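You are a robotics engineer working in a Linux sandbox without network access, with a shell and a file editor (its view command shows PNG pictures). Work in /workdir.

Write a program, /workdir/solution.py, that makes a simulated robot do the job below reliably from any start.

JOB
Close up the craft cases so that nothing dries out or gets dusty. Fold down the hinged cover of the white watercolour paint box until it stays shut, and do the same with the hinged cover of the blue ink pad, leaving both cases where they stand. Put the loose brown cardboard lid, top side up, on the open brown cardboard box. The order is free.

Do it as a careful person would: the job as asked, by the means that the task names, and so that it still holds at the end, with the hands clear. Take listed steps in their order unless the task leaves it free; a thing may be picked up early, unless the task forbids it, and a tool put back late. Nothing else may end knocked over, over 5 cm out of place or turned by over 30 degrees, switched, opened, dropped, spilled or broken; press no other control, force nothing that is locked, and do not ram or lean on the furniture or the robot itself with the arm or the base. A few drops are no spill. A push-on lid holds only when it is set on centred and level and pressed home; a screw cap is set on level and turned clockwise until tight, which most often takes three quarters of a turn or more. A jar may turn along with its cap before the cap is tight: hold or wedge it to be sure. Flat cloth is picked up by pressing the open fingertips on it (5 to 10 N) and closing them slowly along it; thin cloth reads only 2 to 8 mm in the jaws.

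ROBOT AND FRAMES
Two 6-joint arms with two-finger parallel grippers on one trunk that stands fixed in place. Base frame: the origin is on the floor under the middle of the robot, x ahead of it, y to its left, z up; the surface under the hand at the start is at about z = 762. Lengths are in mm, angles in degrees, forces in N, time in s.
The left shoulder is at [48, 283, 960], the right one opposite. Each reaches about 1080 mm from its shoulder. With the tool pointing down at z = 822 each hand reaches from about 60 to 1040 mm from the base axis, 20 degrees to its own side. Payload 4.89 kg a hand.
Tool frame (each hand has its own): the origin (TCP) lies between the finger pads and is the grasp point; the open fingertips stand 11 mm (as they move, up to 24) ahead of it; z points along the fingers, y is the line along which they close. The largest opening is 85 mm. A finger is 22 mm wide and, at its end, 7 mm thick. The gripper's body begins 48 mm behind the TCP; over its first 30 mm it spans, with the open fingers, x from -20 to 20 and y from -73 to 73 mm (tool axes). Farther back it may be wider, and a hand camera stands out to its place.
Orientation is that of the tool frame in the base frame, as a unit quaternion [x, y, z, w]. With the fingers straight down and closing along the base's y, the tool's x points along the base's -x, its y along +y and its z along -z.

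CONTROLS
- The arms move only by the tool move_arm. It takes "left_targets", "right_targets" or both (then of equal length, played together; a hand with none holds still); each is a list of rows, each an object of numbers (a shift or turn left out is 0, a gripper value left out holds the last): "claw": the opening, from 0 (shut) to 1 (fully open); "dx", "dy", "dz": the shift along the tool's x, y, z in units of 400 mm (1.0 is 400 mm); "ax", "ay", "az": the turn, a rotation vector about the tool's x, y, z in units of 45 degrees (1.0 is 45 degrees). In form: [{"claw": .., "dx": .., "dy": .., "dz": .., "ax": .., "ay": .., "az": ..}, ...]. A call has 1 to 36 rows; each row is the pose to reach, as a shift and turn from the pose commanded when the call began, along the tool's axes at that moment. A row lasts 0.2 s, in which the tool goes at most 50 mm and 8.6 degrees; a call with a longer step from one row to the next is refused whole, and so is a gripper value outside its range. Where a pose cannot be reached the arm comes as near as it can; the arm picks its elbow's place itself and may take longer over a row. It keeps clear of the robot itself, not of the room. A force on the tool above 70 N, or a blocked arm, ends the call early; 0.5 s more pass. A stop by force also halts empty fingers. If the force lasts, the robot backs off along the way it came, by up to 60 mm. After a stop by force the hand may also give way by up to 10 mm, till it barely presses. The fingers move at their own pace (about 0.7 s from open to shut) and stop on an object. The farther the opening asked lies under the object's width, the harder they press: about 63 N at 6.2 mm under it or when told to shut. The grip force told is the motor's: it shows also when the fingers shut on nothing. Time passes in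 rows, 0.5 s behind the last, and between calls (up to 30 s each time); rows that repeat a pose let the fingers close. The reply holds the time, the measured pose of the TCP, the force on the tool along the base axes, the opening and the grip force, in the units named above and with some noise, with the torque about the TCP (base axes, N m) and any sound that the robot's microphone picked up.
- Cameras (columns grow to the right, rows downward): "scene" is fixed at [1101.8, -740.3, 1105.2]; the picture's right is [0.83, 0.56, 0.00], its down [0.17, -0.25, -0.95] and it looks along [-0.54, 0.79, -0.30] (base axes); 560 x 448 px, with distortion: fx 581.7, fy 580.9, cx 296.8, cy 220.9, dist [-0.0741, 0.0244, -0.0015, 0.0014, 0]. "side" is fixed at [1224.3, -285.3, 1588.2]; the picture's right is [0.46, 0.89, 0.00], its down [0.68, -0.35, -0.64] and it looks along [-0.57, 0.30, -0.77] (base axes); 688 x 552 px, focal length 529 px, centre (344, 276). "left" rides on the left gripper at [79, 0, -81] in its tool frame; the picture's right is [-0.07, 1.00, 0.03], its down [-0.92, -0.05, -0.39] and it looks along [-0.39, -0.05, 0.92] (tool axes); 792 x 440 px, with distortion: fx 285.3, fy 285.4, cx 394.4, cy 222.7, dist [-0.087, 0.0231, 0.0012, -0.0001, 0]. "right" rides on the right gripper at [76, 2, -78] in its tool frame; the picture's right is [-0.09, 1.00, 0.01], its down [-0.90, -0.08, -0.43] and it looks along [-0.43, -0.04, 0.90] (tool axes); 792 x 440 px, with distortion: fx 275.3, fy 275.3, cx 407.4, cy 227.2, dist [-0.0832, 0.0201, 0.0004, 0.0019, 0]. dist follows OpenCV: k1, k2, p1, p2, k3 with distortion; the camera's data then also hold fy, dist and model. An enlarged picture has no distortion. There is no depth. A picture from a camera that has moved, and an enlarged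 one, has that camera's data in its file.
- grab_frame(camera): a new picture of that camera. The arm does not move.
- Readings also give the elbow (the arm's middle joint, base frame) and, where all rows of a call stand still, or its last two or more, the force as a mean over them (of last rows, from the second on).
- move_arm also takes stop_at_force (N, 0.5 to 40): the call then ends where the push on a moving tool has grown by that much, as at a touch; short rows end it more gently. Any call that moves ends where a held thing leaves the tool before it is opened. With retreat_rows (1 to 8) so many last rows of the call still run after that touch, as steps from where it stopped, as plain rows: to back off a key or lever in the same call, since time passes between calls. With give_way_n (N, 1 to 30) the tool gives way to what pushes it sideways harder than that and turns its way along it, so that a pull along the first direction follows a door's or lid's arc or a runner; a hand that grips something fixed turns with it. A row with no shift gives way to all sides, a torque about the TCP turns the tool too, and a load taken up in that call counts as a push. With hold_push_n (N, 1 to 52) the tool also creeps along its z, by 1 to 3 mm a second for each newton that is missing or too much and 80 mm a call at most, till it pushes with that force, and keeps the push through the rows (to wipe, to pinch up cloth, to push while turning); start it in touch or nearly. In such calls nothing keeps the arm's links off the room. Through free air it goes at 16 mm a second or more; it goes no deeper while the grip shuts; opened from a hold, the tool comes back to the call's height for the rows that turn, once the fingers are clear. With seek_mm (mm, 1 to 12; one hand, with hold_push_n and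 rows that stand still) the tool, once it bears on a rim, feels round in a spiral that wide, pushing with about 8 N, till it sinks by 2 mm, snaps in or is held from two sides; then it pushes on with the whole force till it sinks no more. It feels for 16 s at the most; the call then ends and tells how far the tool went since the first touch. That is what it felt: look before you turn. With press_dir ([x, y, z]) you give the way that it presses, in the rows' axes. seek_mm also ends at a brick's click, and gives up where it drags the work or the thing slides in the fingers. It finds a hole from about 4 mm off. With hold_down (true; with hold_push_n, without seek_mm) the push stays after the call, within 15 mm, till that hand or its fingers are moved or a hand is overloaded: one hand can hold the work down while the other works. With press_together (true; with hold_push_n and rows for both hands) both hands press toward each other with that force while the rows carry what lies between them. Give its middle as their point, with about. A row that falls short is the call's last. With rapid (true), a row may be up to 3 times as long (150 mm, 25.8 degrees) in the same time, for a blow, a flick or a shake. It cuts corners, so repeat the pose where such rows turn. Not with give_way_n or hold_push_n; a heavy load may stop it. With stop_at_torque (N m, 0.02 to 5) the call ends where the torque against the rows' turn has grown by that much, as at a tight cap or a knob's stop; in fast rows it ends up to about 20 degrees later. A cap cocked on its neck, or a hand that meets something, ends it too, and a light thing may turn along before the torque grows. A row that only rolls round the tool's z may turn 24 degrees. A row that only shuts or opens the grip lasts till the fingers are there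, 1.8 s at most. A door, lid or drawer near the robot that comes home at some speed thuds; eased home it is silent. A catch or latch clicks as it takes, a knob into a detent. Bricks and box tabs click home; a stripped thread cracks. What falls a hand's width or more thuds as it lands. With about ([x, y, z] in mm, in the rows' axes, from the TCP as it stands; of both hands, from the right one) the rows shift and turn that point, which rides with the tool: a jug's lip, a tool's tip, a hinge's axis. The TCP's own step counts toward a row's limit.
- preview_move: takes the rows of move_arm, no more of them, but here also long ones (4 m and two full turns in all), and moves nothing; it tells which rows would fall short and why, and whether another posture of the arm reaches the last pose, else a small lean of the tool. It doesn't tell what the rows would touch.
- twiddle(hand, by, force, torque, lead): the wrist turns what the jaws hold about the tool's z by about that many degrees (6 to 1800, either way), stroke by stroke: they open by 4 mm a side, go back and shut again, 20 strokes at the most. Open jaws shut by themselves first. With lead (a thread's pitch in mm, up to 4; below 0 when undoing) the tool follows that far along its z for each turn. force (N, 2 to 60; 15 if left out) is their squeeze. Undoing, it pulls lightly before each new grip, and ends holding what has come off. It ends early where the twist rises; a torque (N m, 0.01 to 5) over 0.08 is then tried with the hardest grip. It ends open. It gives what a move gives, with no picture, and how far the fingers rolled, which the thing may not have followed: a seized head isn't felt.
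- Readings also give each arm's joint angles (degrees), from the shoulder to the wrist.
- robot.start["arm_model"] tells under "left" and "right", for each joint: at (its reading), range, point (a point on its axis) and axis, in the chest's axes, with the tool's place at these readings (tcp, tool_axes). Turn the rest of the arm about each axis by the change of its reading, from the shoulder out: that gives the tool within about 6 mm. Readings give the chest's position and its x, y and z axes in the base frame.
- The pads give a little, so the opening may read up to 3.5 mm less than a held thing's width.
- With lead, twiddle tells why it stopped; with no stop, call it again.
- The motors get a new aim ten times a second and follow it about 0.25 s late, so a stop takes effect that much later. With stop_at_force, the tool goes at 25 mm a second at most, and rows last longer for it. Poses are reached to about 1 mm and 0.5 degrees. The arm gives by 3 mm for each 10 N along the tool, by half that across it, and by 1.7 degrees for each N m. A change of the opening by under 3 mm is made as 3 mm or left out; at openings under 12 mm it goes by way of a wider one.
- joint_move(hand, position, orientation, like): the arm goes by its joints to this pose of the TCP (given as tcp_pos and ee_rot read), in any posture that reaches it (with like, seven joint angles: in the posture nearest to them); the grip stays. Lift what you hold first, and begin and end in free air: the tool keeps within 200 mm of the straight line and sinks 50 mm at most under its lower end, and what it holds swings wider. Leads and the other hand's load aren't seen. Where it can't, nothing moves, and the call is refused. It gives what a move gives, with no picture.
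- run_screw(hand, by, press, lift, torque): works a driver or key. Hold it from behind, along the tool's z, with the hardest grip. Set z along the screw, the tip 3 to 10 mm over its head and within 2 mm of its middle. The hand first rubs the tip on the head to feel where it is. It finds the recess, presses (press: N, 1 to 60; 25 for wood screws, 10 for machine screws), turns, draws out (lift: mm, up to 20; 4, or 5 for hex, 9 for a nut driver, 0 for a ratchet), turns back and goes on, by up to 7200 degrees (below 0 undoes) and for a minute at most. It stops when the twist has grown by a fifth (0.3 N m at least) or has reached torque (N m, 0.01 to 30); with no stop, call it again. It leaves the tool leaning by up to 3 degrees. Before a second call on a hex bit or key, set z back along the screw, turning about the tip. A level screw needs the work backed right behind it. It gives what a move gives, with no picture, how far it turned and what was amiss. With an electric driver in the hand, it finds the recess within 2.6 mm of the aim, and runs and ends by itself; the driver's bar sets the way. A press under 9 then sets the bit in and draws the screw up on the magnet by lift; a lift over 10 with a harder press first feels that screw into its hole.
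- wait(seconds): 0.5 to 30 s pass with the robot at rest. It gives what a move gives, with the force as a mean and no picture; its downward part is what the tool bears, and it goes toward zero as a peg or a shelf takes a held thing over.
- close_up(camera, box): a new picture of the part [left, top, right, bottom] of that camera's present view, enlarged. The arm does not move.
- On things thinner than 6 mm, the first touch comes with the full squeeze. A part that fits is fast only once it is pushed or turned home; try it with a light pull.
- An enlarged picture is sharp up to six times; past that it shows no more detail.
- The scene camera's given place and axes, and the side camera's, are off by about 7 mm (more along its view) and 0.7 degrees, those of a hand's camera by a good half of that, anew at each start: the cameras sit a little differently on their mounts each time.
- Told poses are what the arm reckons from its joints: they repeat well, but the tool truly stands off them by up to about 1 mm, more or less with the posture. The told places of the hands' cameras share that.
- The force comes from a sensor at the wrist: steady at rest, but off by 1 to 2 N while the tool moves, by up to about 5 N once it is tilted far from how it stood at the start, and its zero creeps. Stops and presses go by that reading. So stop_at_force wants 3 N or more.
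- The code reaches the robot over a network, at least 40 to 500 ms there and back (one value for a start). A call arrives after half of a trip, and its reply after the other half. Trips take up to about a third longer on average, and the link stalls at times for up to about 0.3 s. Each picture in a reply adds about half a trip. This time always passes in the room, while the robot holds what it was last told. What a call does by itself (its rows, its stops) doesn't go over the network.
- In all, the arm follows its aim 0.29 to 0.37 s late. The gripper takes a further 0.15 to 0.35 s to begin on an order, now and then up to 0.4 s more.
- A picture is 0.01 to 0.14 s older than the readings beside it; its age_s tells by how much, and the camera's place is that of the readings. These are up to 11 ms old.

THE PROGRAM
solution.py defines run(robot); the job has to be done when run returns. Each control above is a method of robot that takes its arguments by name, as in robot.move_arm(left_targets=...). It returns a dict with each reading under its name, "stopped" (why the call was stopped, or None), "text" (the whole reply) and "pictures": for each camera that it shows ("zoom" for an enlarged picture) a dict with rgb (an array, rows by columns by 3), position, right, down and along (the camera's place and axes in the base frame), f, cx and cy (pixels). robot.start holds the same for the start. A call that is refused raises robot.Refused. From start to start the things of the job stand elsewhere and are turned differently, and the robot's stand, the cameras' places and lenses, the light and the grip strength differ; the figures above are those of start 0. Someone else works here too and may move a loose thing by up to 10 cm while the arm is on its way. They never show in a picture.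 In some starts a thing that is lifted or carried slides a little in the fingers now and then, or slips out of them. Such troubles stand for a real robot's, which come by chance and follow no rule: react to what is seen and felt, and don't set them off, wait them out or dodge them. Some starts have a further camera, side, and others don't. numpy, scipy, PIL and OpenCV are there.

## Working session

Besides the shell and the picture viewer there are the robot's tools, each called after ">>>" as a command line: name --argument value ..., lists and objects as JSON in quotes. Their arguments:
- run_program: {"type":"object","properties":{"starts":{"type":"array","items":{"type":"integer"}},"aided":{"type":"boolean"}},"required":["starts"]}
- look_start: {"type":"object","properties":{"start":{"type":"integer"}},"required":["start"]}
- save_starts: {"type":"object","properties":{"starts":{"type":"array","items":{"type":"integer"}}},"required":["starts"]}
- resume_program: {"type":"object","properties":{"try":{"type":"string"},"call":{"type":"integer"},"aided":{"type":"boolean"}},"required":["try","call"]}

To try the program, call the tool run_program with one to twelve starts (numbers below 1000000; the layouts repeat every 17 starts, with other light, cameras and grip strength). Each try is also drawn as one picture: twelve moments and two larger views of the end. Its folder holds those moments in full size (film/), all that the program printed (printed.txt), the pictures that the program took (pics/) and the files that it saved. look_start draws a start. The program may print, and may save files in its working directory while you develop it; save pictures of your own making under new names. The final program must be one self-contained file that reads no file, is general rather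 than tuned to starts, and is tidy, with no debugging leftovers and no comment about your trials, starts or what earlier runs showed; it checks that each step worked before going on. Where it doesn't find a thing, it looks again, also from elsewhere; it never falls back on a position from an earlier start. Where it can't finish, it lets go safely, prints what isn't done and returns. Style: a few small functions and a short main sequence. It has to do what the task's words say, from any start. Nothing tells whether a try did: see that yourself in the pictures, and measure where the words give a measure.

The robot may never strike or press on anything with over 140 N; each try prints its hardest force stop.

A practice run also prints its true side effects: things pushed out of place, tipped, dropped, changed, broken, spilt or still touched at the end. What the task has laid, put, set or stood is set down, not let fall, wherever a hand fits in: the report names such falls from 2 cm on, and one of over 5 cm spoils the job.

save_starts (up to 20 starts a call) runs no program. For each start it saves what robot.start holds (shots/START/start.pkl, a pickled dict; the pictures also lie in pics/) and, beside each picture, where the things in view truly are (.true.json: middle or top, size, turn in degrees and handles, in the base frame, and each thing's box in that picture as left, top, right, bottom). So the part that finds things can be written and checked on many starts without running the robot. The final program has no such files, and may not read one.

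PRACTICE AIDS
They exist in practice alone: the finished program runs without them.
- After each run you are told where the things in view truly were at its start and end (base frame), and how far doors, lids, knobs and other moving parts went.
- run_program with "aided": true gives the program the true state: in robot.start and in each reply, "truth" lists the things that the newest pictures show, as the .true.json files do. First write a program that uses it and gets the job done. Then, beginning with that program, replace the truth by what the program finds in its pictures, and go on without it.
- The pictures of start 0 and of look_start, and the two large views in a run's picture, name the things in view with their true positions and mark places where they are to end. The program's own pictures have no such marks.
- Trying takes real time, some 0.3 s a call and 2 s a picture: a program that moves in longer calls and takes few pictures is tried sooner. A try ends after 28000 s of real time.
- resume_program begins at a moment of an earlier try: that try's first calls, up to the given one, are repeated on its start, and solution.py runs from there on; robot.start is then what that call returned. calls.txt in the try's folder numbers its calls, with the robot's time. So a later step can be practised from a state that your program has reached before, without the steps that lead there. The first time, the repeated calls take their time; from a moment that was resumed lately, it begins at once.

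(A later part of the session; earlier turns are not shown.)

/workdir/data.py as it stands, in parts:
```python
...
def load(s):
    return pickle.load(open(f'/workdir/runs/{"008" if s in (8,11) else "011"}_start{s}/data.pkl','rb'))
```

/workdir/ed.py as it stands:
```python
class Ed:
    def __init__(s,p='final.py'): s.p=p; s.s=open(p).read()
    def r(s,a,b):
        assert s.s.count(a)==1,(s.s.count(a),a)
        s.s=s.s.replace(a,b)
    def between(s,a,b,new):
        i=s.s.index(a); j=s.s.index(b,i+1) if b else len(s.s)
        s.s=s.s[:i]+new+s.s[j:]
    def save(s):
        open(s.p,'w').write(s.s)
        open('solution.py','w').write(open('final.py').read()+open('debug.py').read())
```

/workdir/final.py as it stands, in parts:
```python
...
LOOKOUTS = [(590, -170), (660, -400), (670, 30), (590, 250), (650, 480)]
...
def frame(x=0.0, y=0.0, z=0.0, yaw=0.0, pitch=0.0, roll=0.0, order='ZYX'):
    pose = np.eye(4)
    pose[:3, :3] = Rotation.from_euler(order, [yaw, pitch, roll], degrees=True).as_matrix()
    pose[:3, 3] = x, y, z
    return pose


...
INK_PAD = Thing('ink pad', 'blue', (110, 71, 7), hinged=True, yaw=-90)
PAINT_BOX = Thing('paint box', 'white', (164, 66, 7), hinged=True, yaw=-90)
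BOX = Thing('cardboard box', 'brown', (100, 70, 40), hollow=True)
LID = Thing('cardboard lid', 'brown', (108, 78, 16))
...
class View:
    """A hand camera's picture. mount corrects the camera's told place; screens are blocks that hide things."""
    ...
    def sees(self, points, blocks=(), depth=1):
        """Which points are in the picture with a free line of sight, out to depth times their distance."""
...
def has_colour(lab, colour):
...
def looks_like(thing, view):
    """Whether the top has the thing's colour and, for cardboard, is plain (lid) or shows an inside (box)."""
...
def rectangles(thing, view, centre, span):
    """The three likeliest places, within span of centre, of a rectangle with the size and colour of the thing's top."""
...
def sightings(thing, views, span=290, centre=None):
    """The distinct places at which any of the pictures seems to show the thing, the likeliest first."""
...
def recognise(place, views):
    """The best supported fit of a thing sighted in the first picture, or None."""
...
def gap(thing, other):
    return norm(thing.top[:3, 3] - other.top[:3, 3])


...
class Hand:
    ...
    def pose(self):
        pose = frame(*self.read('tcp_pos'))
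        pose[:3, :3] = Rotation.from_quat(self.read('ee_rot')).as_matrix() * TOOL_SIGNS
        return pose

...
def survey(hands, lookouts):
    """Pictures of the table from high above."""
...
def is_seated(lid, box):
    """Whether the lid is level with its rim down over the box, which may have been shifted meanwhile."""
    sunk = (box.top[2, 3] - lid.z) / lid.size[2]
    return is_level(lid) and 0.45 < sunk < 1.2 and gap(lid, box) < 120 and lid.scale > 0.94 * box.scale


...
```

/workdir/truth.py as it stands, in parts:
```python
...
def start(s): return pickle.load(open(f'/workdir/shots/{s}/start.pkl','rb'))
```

View /tmp/retries_050.png

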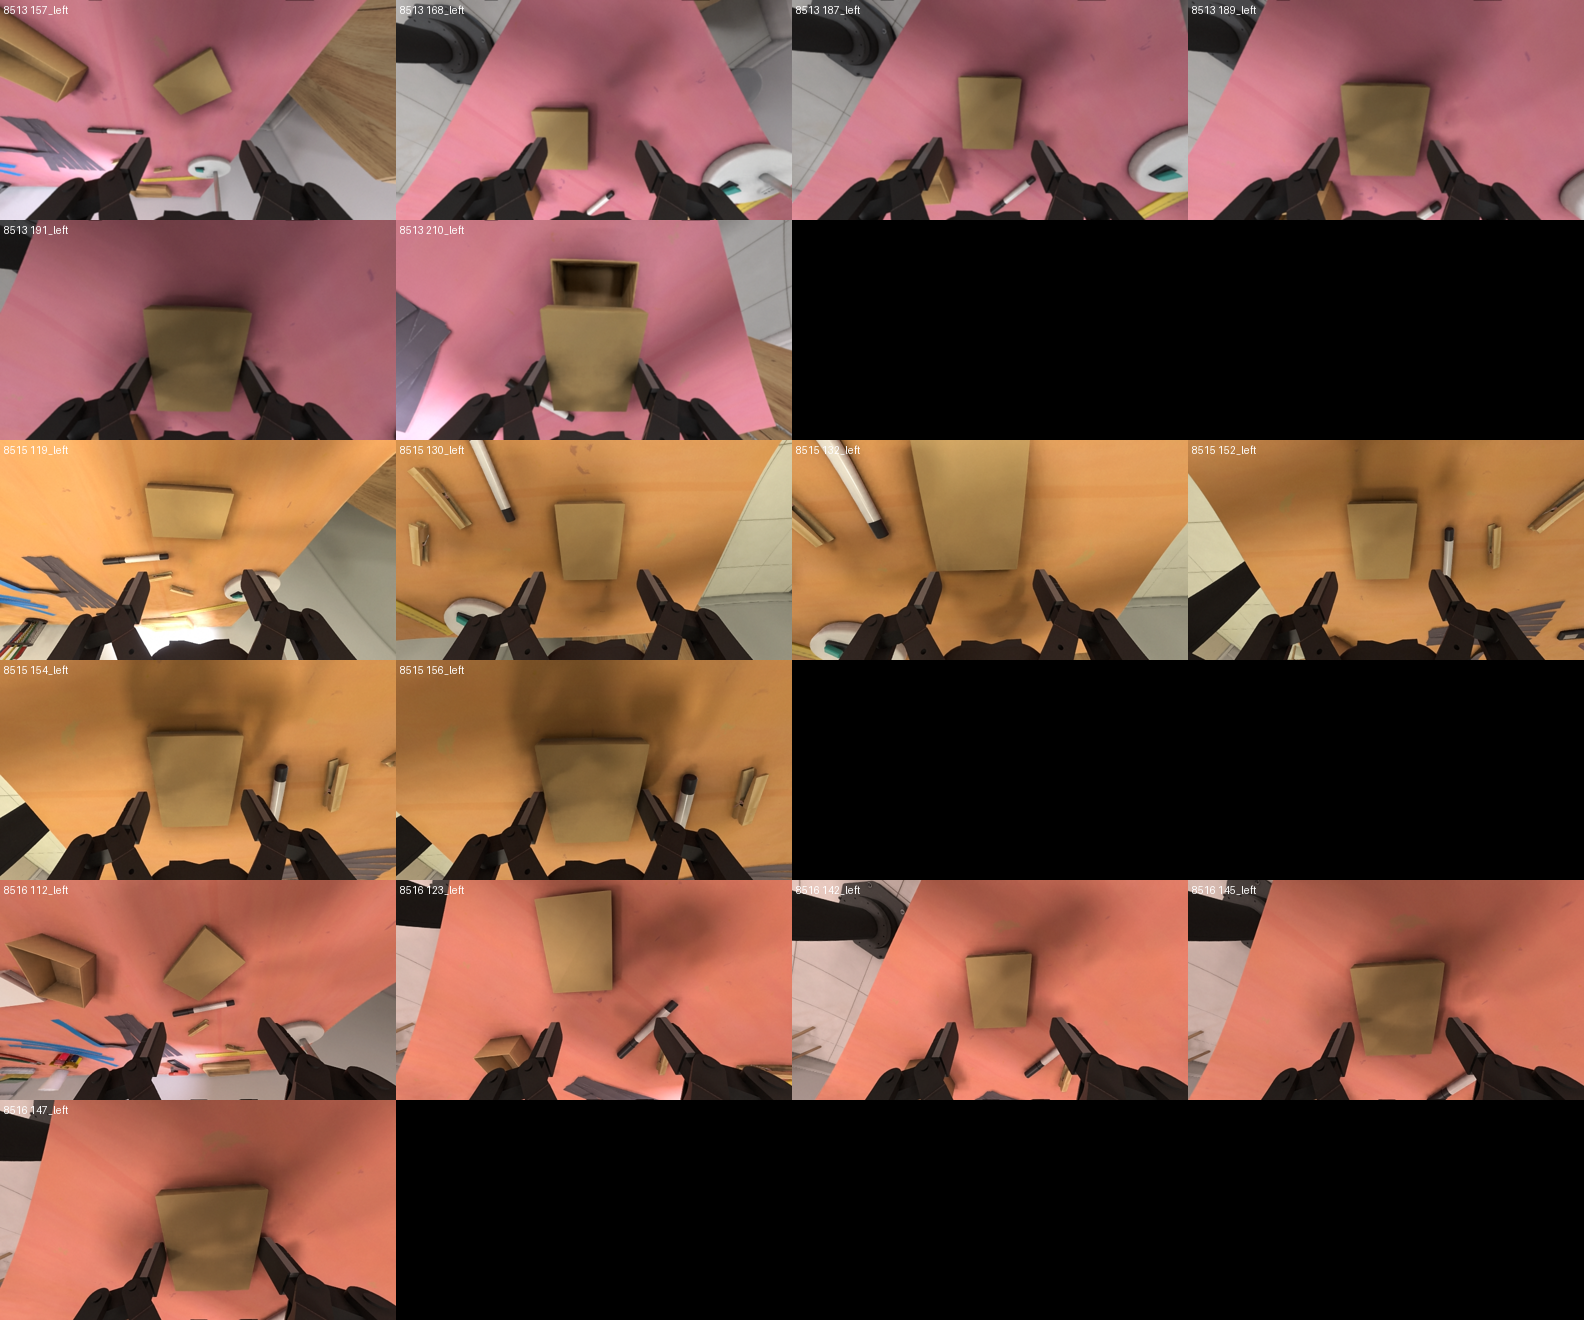

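View /workdir/runs/050_start8513/film.png

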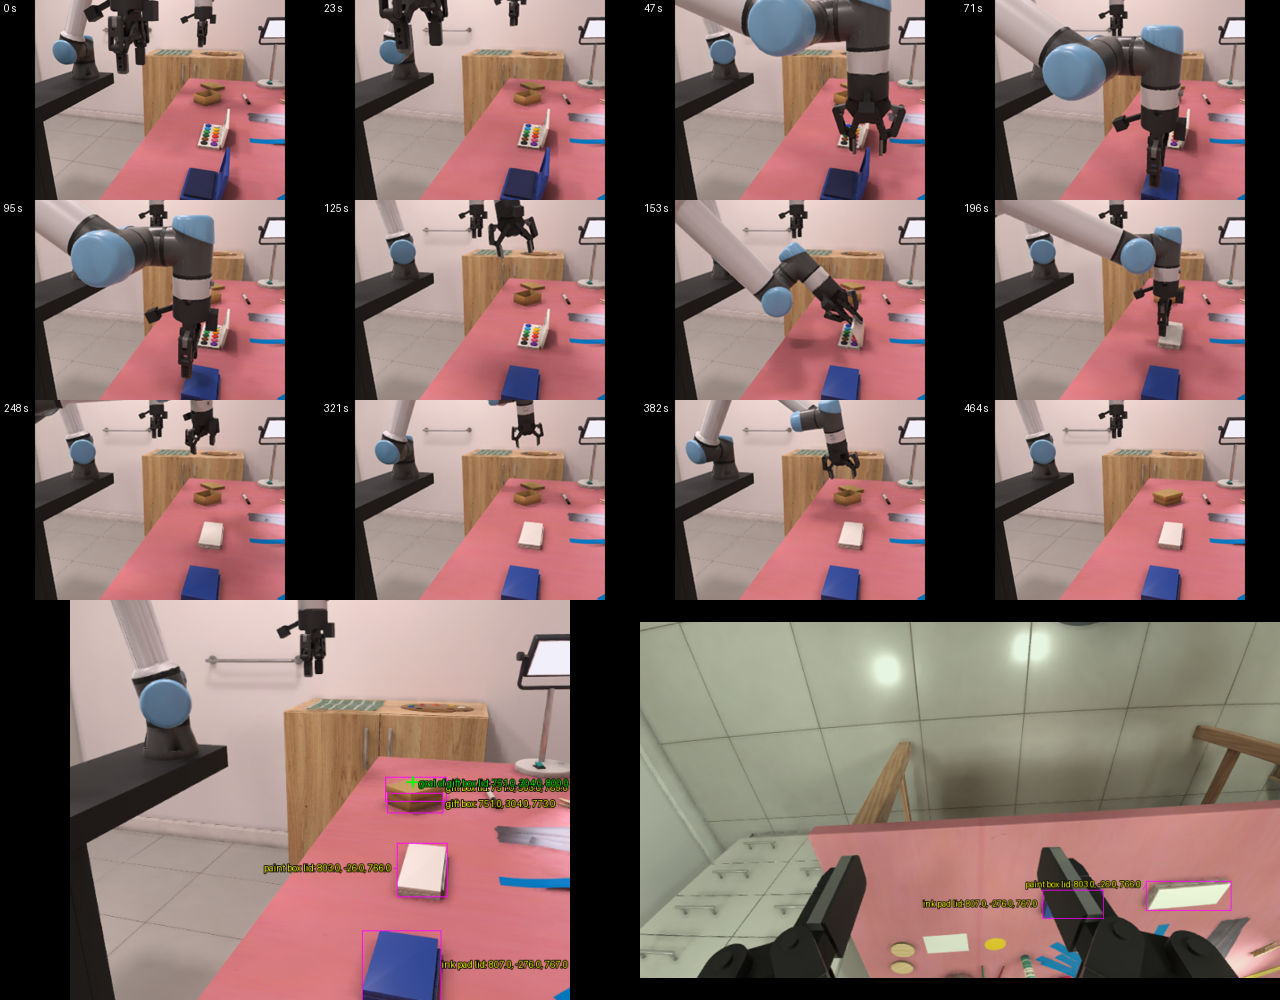

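```bash
cd /workdir && cp final.py final_v050.py && python - <<'EOF'
import json
from PIL import Image, ImageDraw
d='runs/050_start8513/pics/'
ns=['005_right','008_right','113_right','115_right','117_right','127_right','129_right','135_right','016_left']
o=Image.new('RGB',(528*3,293*3))
for i,n in enumerate(ns):
    print(n,json.load(open(d+n+'.json'))['position'])
    im=Image.open(d+n+'.png').convert('RGB').resize((528,293)); ImageDraw.Draw(im).text((4,4),n,fill='white'); o.paste(im,(528*(i%3),293*(i//3)))
o.save('/tmp/false_lid_8513.png')
EOF
ls *.py *.sh *.pkl 2>/dev/null | tr '\n' ' '; nproc
```

```text
005_right [508.2, -166.6, 1157.0]
008_right [578.2, -397.5, 1157.1]
113_right [889.2, -532.2, 1084.3]
115_right [841.0, -530.3, 945.1]
117_right [923.1, -541.4, 965.9]
127_right [942.4, -403.4, 846.4]
129_right [945.9, -429.5, 803.7]
135_right [909.4, -534.9, 1097.9]
016_left [569.6, 478.1, 1162.4]
aid.py base.py bench.pkl bench.py bench2.py cams.py collect.py data.py debug.py dl.sh dr.py droptest.py dry.py e1.py e2.py e3.py e4.py e5.py e6.py e7.py e8.py e9.py ed.py final.py final_025.py final_029.py final_v035.py final_v045.py final_v047.py final_v050.py gs.py head.py hov.py lib2.py ll.sh mkbench.py mkseat.py mont.py pattest.py presstest.py presstest2.py res.py rv.py seattest.py seattest2.py seattest3.py seattest4.py sm.py solution.py st.py t1.py t2.py t20.py t21.py t22.py t23.py t3.py t30.py t31.py t32.py t33.py t34.py t35.py t4.py t5.py t6.py t7.py t8.py tighttest.py truth.py vis.py vt.py zz.py 2
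```

View /tmp/false_lid_8513.png

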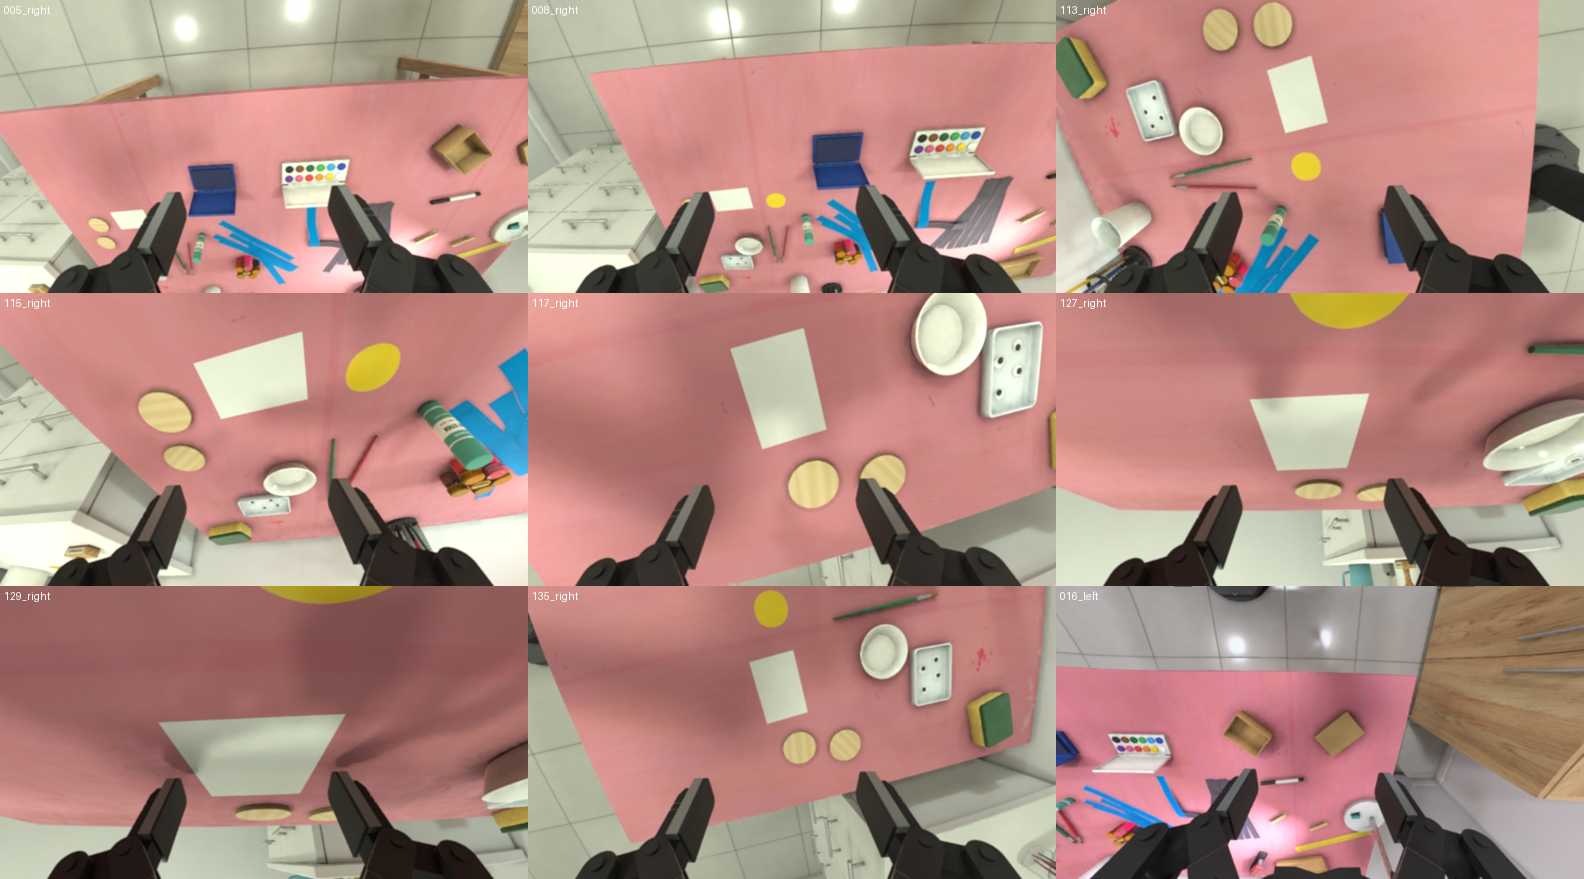

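```bash
cd /workdir && cat > zstat.py <<'EOF'
import glob,re,numpy as np
TAB=[762,768,769,760,756,767,766,756,758,760,766,765,756,753,755,769,766]
E={'ink pad':[],'paint box':[],'cardboard lid':[],'cardboard box':[]}; D=[]
for f in sorted(glob.glob('runs/*/log.txt')):
    if int(f[5:8])<29: continue
    t=TAB[int(re.search(r'start(\d+)',f)[1])%17]; last=None
    for l in open(f):
        m=re.match(r"REC (ink pad|paint box|cardboard lid|cardboard box) .*?\(([-\d.]+),([-\d.]+),([-\d.]+)\) yaw \S+ pr ([-\d.]+),([-\d.]+)",l)
        if not m: continue
        z=float(m[4])-t
        if m[1]=='cardboard lid' and z>12: continue
        E[m[1]].append(z)
        if m[1]=='paint box': last=z
        if m[1]=='cardboard lid' and last is not None: D.append(z-last)
for k,v in [*E.items(),('lid - last paint box',D)]: print(k,len(v),np.percentile(v,[0,5,50,95,100]).round(1))
EOF
python zstat.py
cat > rank.py <<'EOF'
import glob,re,json,sys,importlib,numpy as np
from PIL import Image
F=importlib.import_module(sys.argv[1])
LIDS=[(809,428),(810,596),(704,306),(804,513),(802,302),(631,419),(744,450),(586,379),(814,330),(733,422),(721,344),(690,427),(699,158),(748,541),(640,603),(793,414),(768,294)]
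BOXES=[(818,58),(714,382),(647,-20),(634,218),(780,129),(741,208),(609,86),(639,82),(749,430),(804,106),(735,178),(677,197),(612,-79),(750,304),(551,238),(665,72),(715,80)]
def view(j,pose=None,mount=None):
    p={k:(np.array(v) if isinstance(v,list) else v) for k,v in json.load(open(j)).items()}
    p['rgb']=np.array(Image.open(j[:-4]+'png').convert('RGB'))
    parts=[(0,-80,(21,75,32))]
    for s in(-1,1): parts+=[(s*51.5,-12,(14,11,25)),(s*57.5,-50,(21,25,25))]
    return F.View(p,np.zeros(6) if mount is None else mount,[] if pose is None else [(pose@F.frame(y=y,z=-a),np.array(h)) for y,a,h in parts])
if __name__=='__main__':
    ds={}
    for d in sorted(glob.glob('runs/*')):
        if int(d[5:8])>=40: ds[int(d.split('start')[1])]=d
    n=0
    for s,d in ds.items():
        js=[j for j in sorted(glob.glob(d+'/pics/*.json')) if 'true' not in j and '/000' not in j][:5]
        if len(js)<5: continue
        vs=[view(j,F.frame(x,y,1080)) for j,(x,y) in zip(js,F.LOOKOUTS)]; n+=1
        for T,tr in((F.LID,LIDS),(F.BOX,BOXES)):
            P=F.sightings(T,vs); ok=[np.hypot(p.x-tr[s%17][0],p.y-tr[s%17][1])<40 for p in P]
            if not ok[:1]==[True] or any(p.y<-400 for p in P): print(s,T.name,'ok' if ok[:1]==[True] else 'WRONG',[(round(p.x),round(p.y)) for p in P],flush=True)
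    print(n,'starts')
EOF
OMP_NUM_THREADS=1 timeout 560 python rank.py final_v050
```

```text
ink pad 66 [-3.9 -3.1 -1.9  2.7  3.5]
paint box 66 [-3.3 -3.  -0.8  2.2  3.5]
cardboard lid 94 [-2.9 -1.4 -0.3  1.1  5.6]
cardboard box 89 [-3.6 -2.2 -0.2  1.   2.1]
lid - last paint box 27 [-0.5 -0.3  1.4  3.2  3.8]
3401 cardboard box ok [(714, 382), (780, 32), (790, -54), (586, -406)]
3411 cardboard box ok [(670, 202), (606, -404)]
5101 cardboard lid ok [(814, 601), (888, -29), (984, -505)]
5101 cardboard box ok [(718, 387), (796, -43), (785, 28), (592, -409)]
5111 cardboard box ok [(680, 196), (602, -401)]
8501 cardboard box ok [(721, 388), (791, -21), (837, 51), (591, -400)]
8513 cardboard lid WRONG [(932, -536), (740, 538), (860, -39)]
51 starts
```

```bash
cd /workdir && python - <<'EOF'
from ed import Ed
e=Ed()
e.r('''    """A block standing on (x, y, z). A case also has a cover, hinged along its +y side and open by that angle."""
''','''    """A block standing on (x, y, z). A case also has a cover, hinged along its +y side and open by that angle.

    table is the table's height, once another thing has shown it.
    """
''')
e.r('''    scale: float = 1.0
''','''    scale: float = 1.0
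    table: float = 0.0
''')
e.r('''def has_colour(lab, colour):
''','''def colour_match(lab, colour):
    """How surely each pixel has the colour. Brown that is washed out by glare counts for little."""
''')
e.r('''    return (yellow > np.minimum(0.2 * light, 3 * (97 - light))) & (yellow > 0.9 * red - 2) & (red > -15)
''','''    warm = (yellow > 0.9 * red - 2) & (red > -15)
    return warm * np.maximum(yellow > 0.2 * light, 0.2 * (yellow > 3 * (97 - light)))
''')
e.r("has_colour(lab, thing.colour)[seen].mean() < 0.2","np.mean(colour_match(lab, thing.colour)[seen] > 0) < 0.2")
e.r("has_colour(lab, thing.colour) & view.sees(plane)","colour_match(lab, thing.colour) * view.sees(plane)")
e.r('''    if all(map(is_supported, support)) and abs(found.scale - 1) < 0.12:
''','''    too_flat = found.z < found.table - 8
    if all(map(is_supported, support)) and abs(found.scale - 1) < 0.12 and not too_flat:
''')
e.r('''        if case.cover < 1.7 and pressed:
            return
''','''        if case.cover < 1.7 and pressed:
            return case
''')
e.r('''        if is_seated(lid, box):
            return
''','''        if is_seated(lid, box):
            return box
''')
e.r('''    views = survey(hands, LOOKOUTS)
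    for task, things in ((shut_case, [INK_PAD]), (shut_case, [PAINT_BOX]), (cap_box, [LID, BOX])):
        try:
            task(hands, *[(sightings(thing, views) or [thing])[0] for thing in things])
''','''    views = survey(hands, LOOKOUTS)
    table = 0.0
    for task, things in ((shut_case, [INK_PAD]), (shut_case, [PAINT_BOX]), (cap_box, [LID, BOX])):
        places = [replace((sightings(thing, views) or [thing])[0], table=table) for thing in things]
        try:
            table = task(hands, *places).z
''')
e.save()
EOF
cp final.py solution.py; grep -c has_colour solution.py; awk 'length>120' solution.py | wc -l
export OMP_NUM_THREADS=1; python dry.py 0 6 2>&1 | tail -5
cat > slip.py <<'EOF'
import sys; sys.argv=['','final']
from rank import *
d='runs/050_start8513/pics/'
vs=[view(d+n+'_right.json') for n in('113','115','117')]
for v in vs: v.mount=vs[0].mount
for table in (0,750):
    vs[0].mount[:]=0
    P=F.sightings(F.replace(F.LID,table=table),vs[:1],170,np.array([932,-536,778.]))
    r=F.recognise(P[0],vs) if P else 'not sighted'
    print('table',table,len(P),r if not isinstance(r,F.Thing) else (round(r.x),round(r.y),round(r.z,1),round(r.scale,3)))
EOF
python slip.py; timeout 500 python rank.py final
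```

```text
0
0
[ -34.  -13.   22.   85.   73. -100.] [ 45.  72. 135. 210. 116.  73.] 382.44613980053794 913.4262948364353
table 0 0 not sighted
table 750 0 not sighted
3401 cardboard box ok [(714, 382), (780, 32), (782, -52), (586, -406)]
3411 cardboard box ok [(670, 202), (606, -404)]
5101 cardboard lid ok [(814, 601), (984, -505)]
5101 cardboard box ok [(718, 387), (796, -43), (785, 28), (592, -409)]
5111 cardboard box ok [(680, 196), (602, -401)]
8501 cardboard box ok [(721, 388), (791, -21), (837, 51), (591, -400)]
8513 cardboard lid ok [(740, 538), (552, 41), (932, -536)]
8513 cardboard box ok [(736, 312), (560, -403)]
51 starts
```

```bash
cd /workdir && export OMP_NUM_THREADS=1 && cmp final.py solution.py && cat > slip.py <<'EOF'
import sys; sys.argv=['','final']
from rank import *
import final_v050 as O
d='runs/050_start8513/pics/'
vs=[view(d+n+'_right.json') for n in('113','115','117')]
for v in vs: v.mount=vs[0].mount
c=np.array([932,-536,778.])
print('old',[(round(float(s),2),round(p.x),round(p.y),O.looks_like(p,vs[0])) for s,p in O.rectangles(O.LID,vs[0],c,170)])
print('new',[(round(float(s),2),round(p.x),round(p.y),F.looks_like(p,vs[0])) for s,p in F.rectangles(F.LID,vs[0],c,170)])
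place=next(F.rectangles(F.LID,vs[0],c,170))[1]
for table in (0,750):
    vs[0].mount[:]=0
    r=F.recognise(F.replace(place,table=table),vs)
    print('table',table,r and (round(r.x),round(r.y),round(r.z,1),round(r.scale,3)))
rows=[]
for d in sorted(glob.glob('runs/*')):
    if int(d[5:8])<40: continue
    s=int(d.split('start')[1])
    js=[j for j in sorted(glob.glob(d+'/pics/*.json')) if 'true' not in j and '/000' not in j]
    for j in js:
        pos=json.load(open(j))['position']
        if not 1060<pos[2]<1135: continue
        for name,tr in(('LID',LIDS),('BOX',BOXES)):
            c=np.array([*tr[s%17],780.])
            if np.hypot(*(c-pos)[:2])>75 or j in js[-3:]: continue
            v=view(j)
            a,pa=next(O.rectangles(getattr(O,name),v,c,170)); b,pb=next(F.rectangles(getattr(F,name),v,c,170))
            rows.append((round(float(b),2),round(float(a),2),name,j,round(F.gap(pa,pb))))
rows.sort(); print(len(rows)); print(*rows[:8],sep='\n'); print('changed'); print(*[r for r in rows if r[1]-r[0]>0.02 or r[4]>3],sep='\n')
EOF
timeout 560 python slip.py
```

```text
old [(0.76, 946, -540, np.True_), (0.29, 944, -504, np.False_), (0.28, 1012, -640, np.False_)]
new [(0.39, 946, -540, np.True_), (0.28, 1012, -640, np.False_), (0.27, 964, -628, np.False_)]
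table 0 (951, -545, np.float64(737.8), np.float64(0.984))
table 750 None
134
(0.7, 0.7, 'BOX', 'runs/049_start8507/pics/130_left.json', 0)
(0.72, 0.72, 'BOX', 'runs/049_start8507/pics/124_left.json', 0)
(0.73, 0.73, 'BOX', 'runs/047_start5109/pics/119_left.json', 0)
(0.74, 0.74, 'BOX', 'runs/047_start5112/pics/122_left.json', 0)
(0.74, 0.74, 'BOX', 'runs/047_start5116/pics/125_left.json', 0)
(0.74, 0.74, 'BOX', 'runs/049_start8504/pics/122_left.json', 0)
(0.75, 0.75, 'BOX', 'runs/044_start3404/pics/121_left.json', 0)
(0.75, 0.75, 'BOX', 'runs/045_start3413/pics/117_left.json', 0)
changed
```

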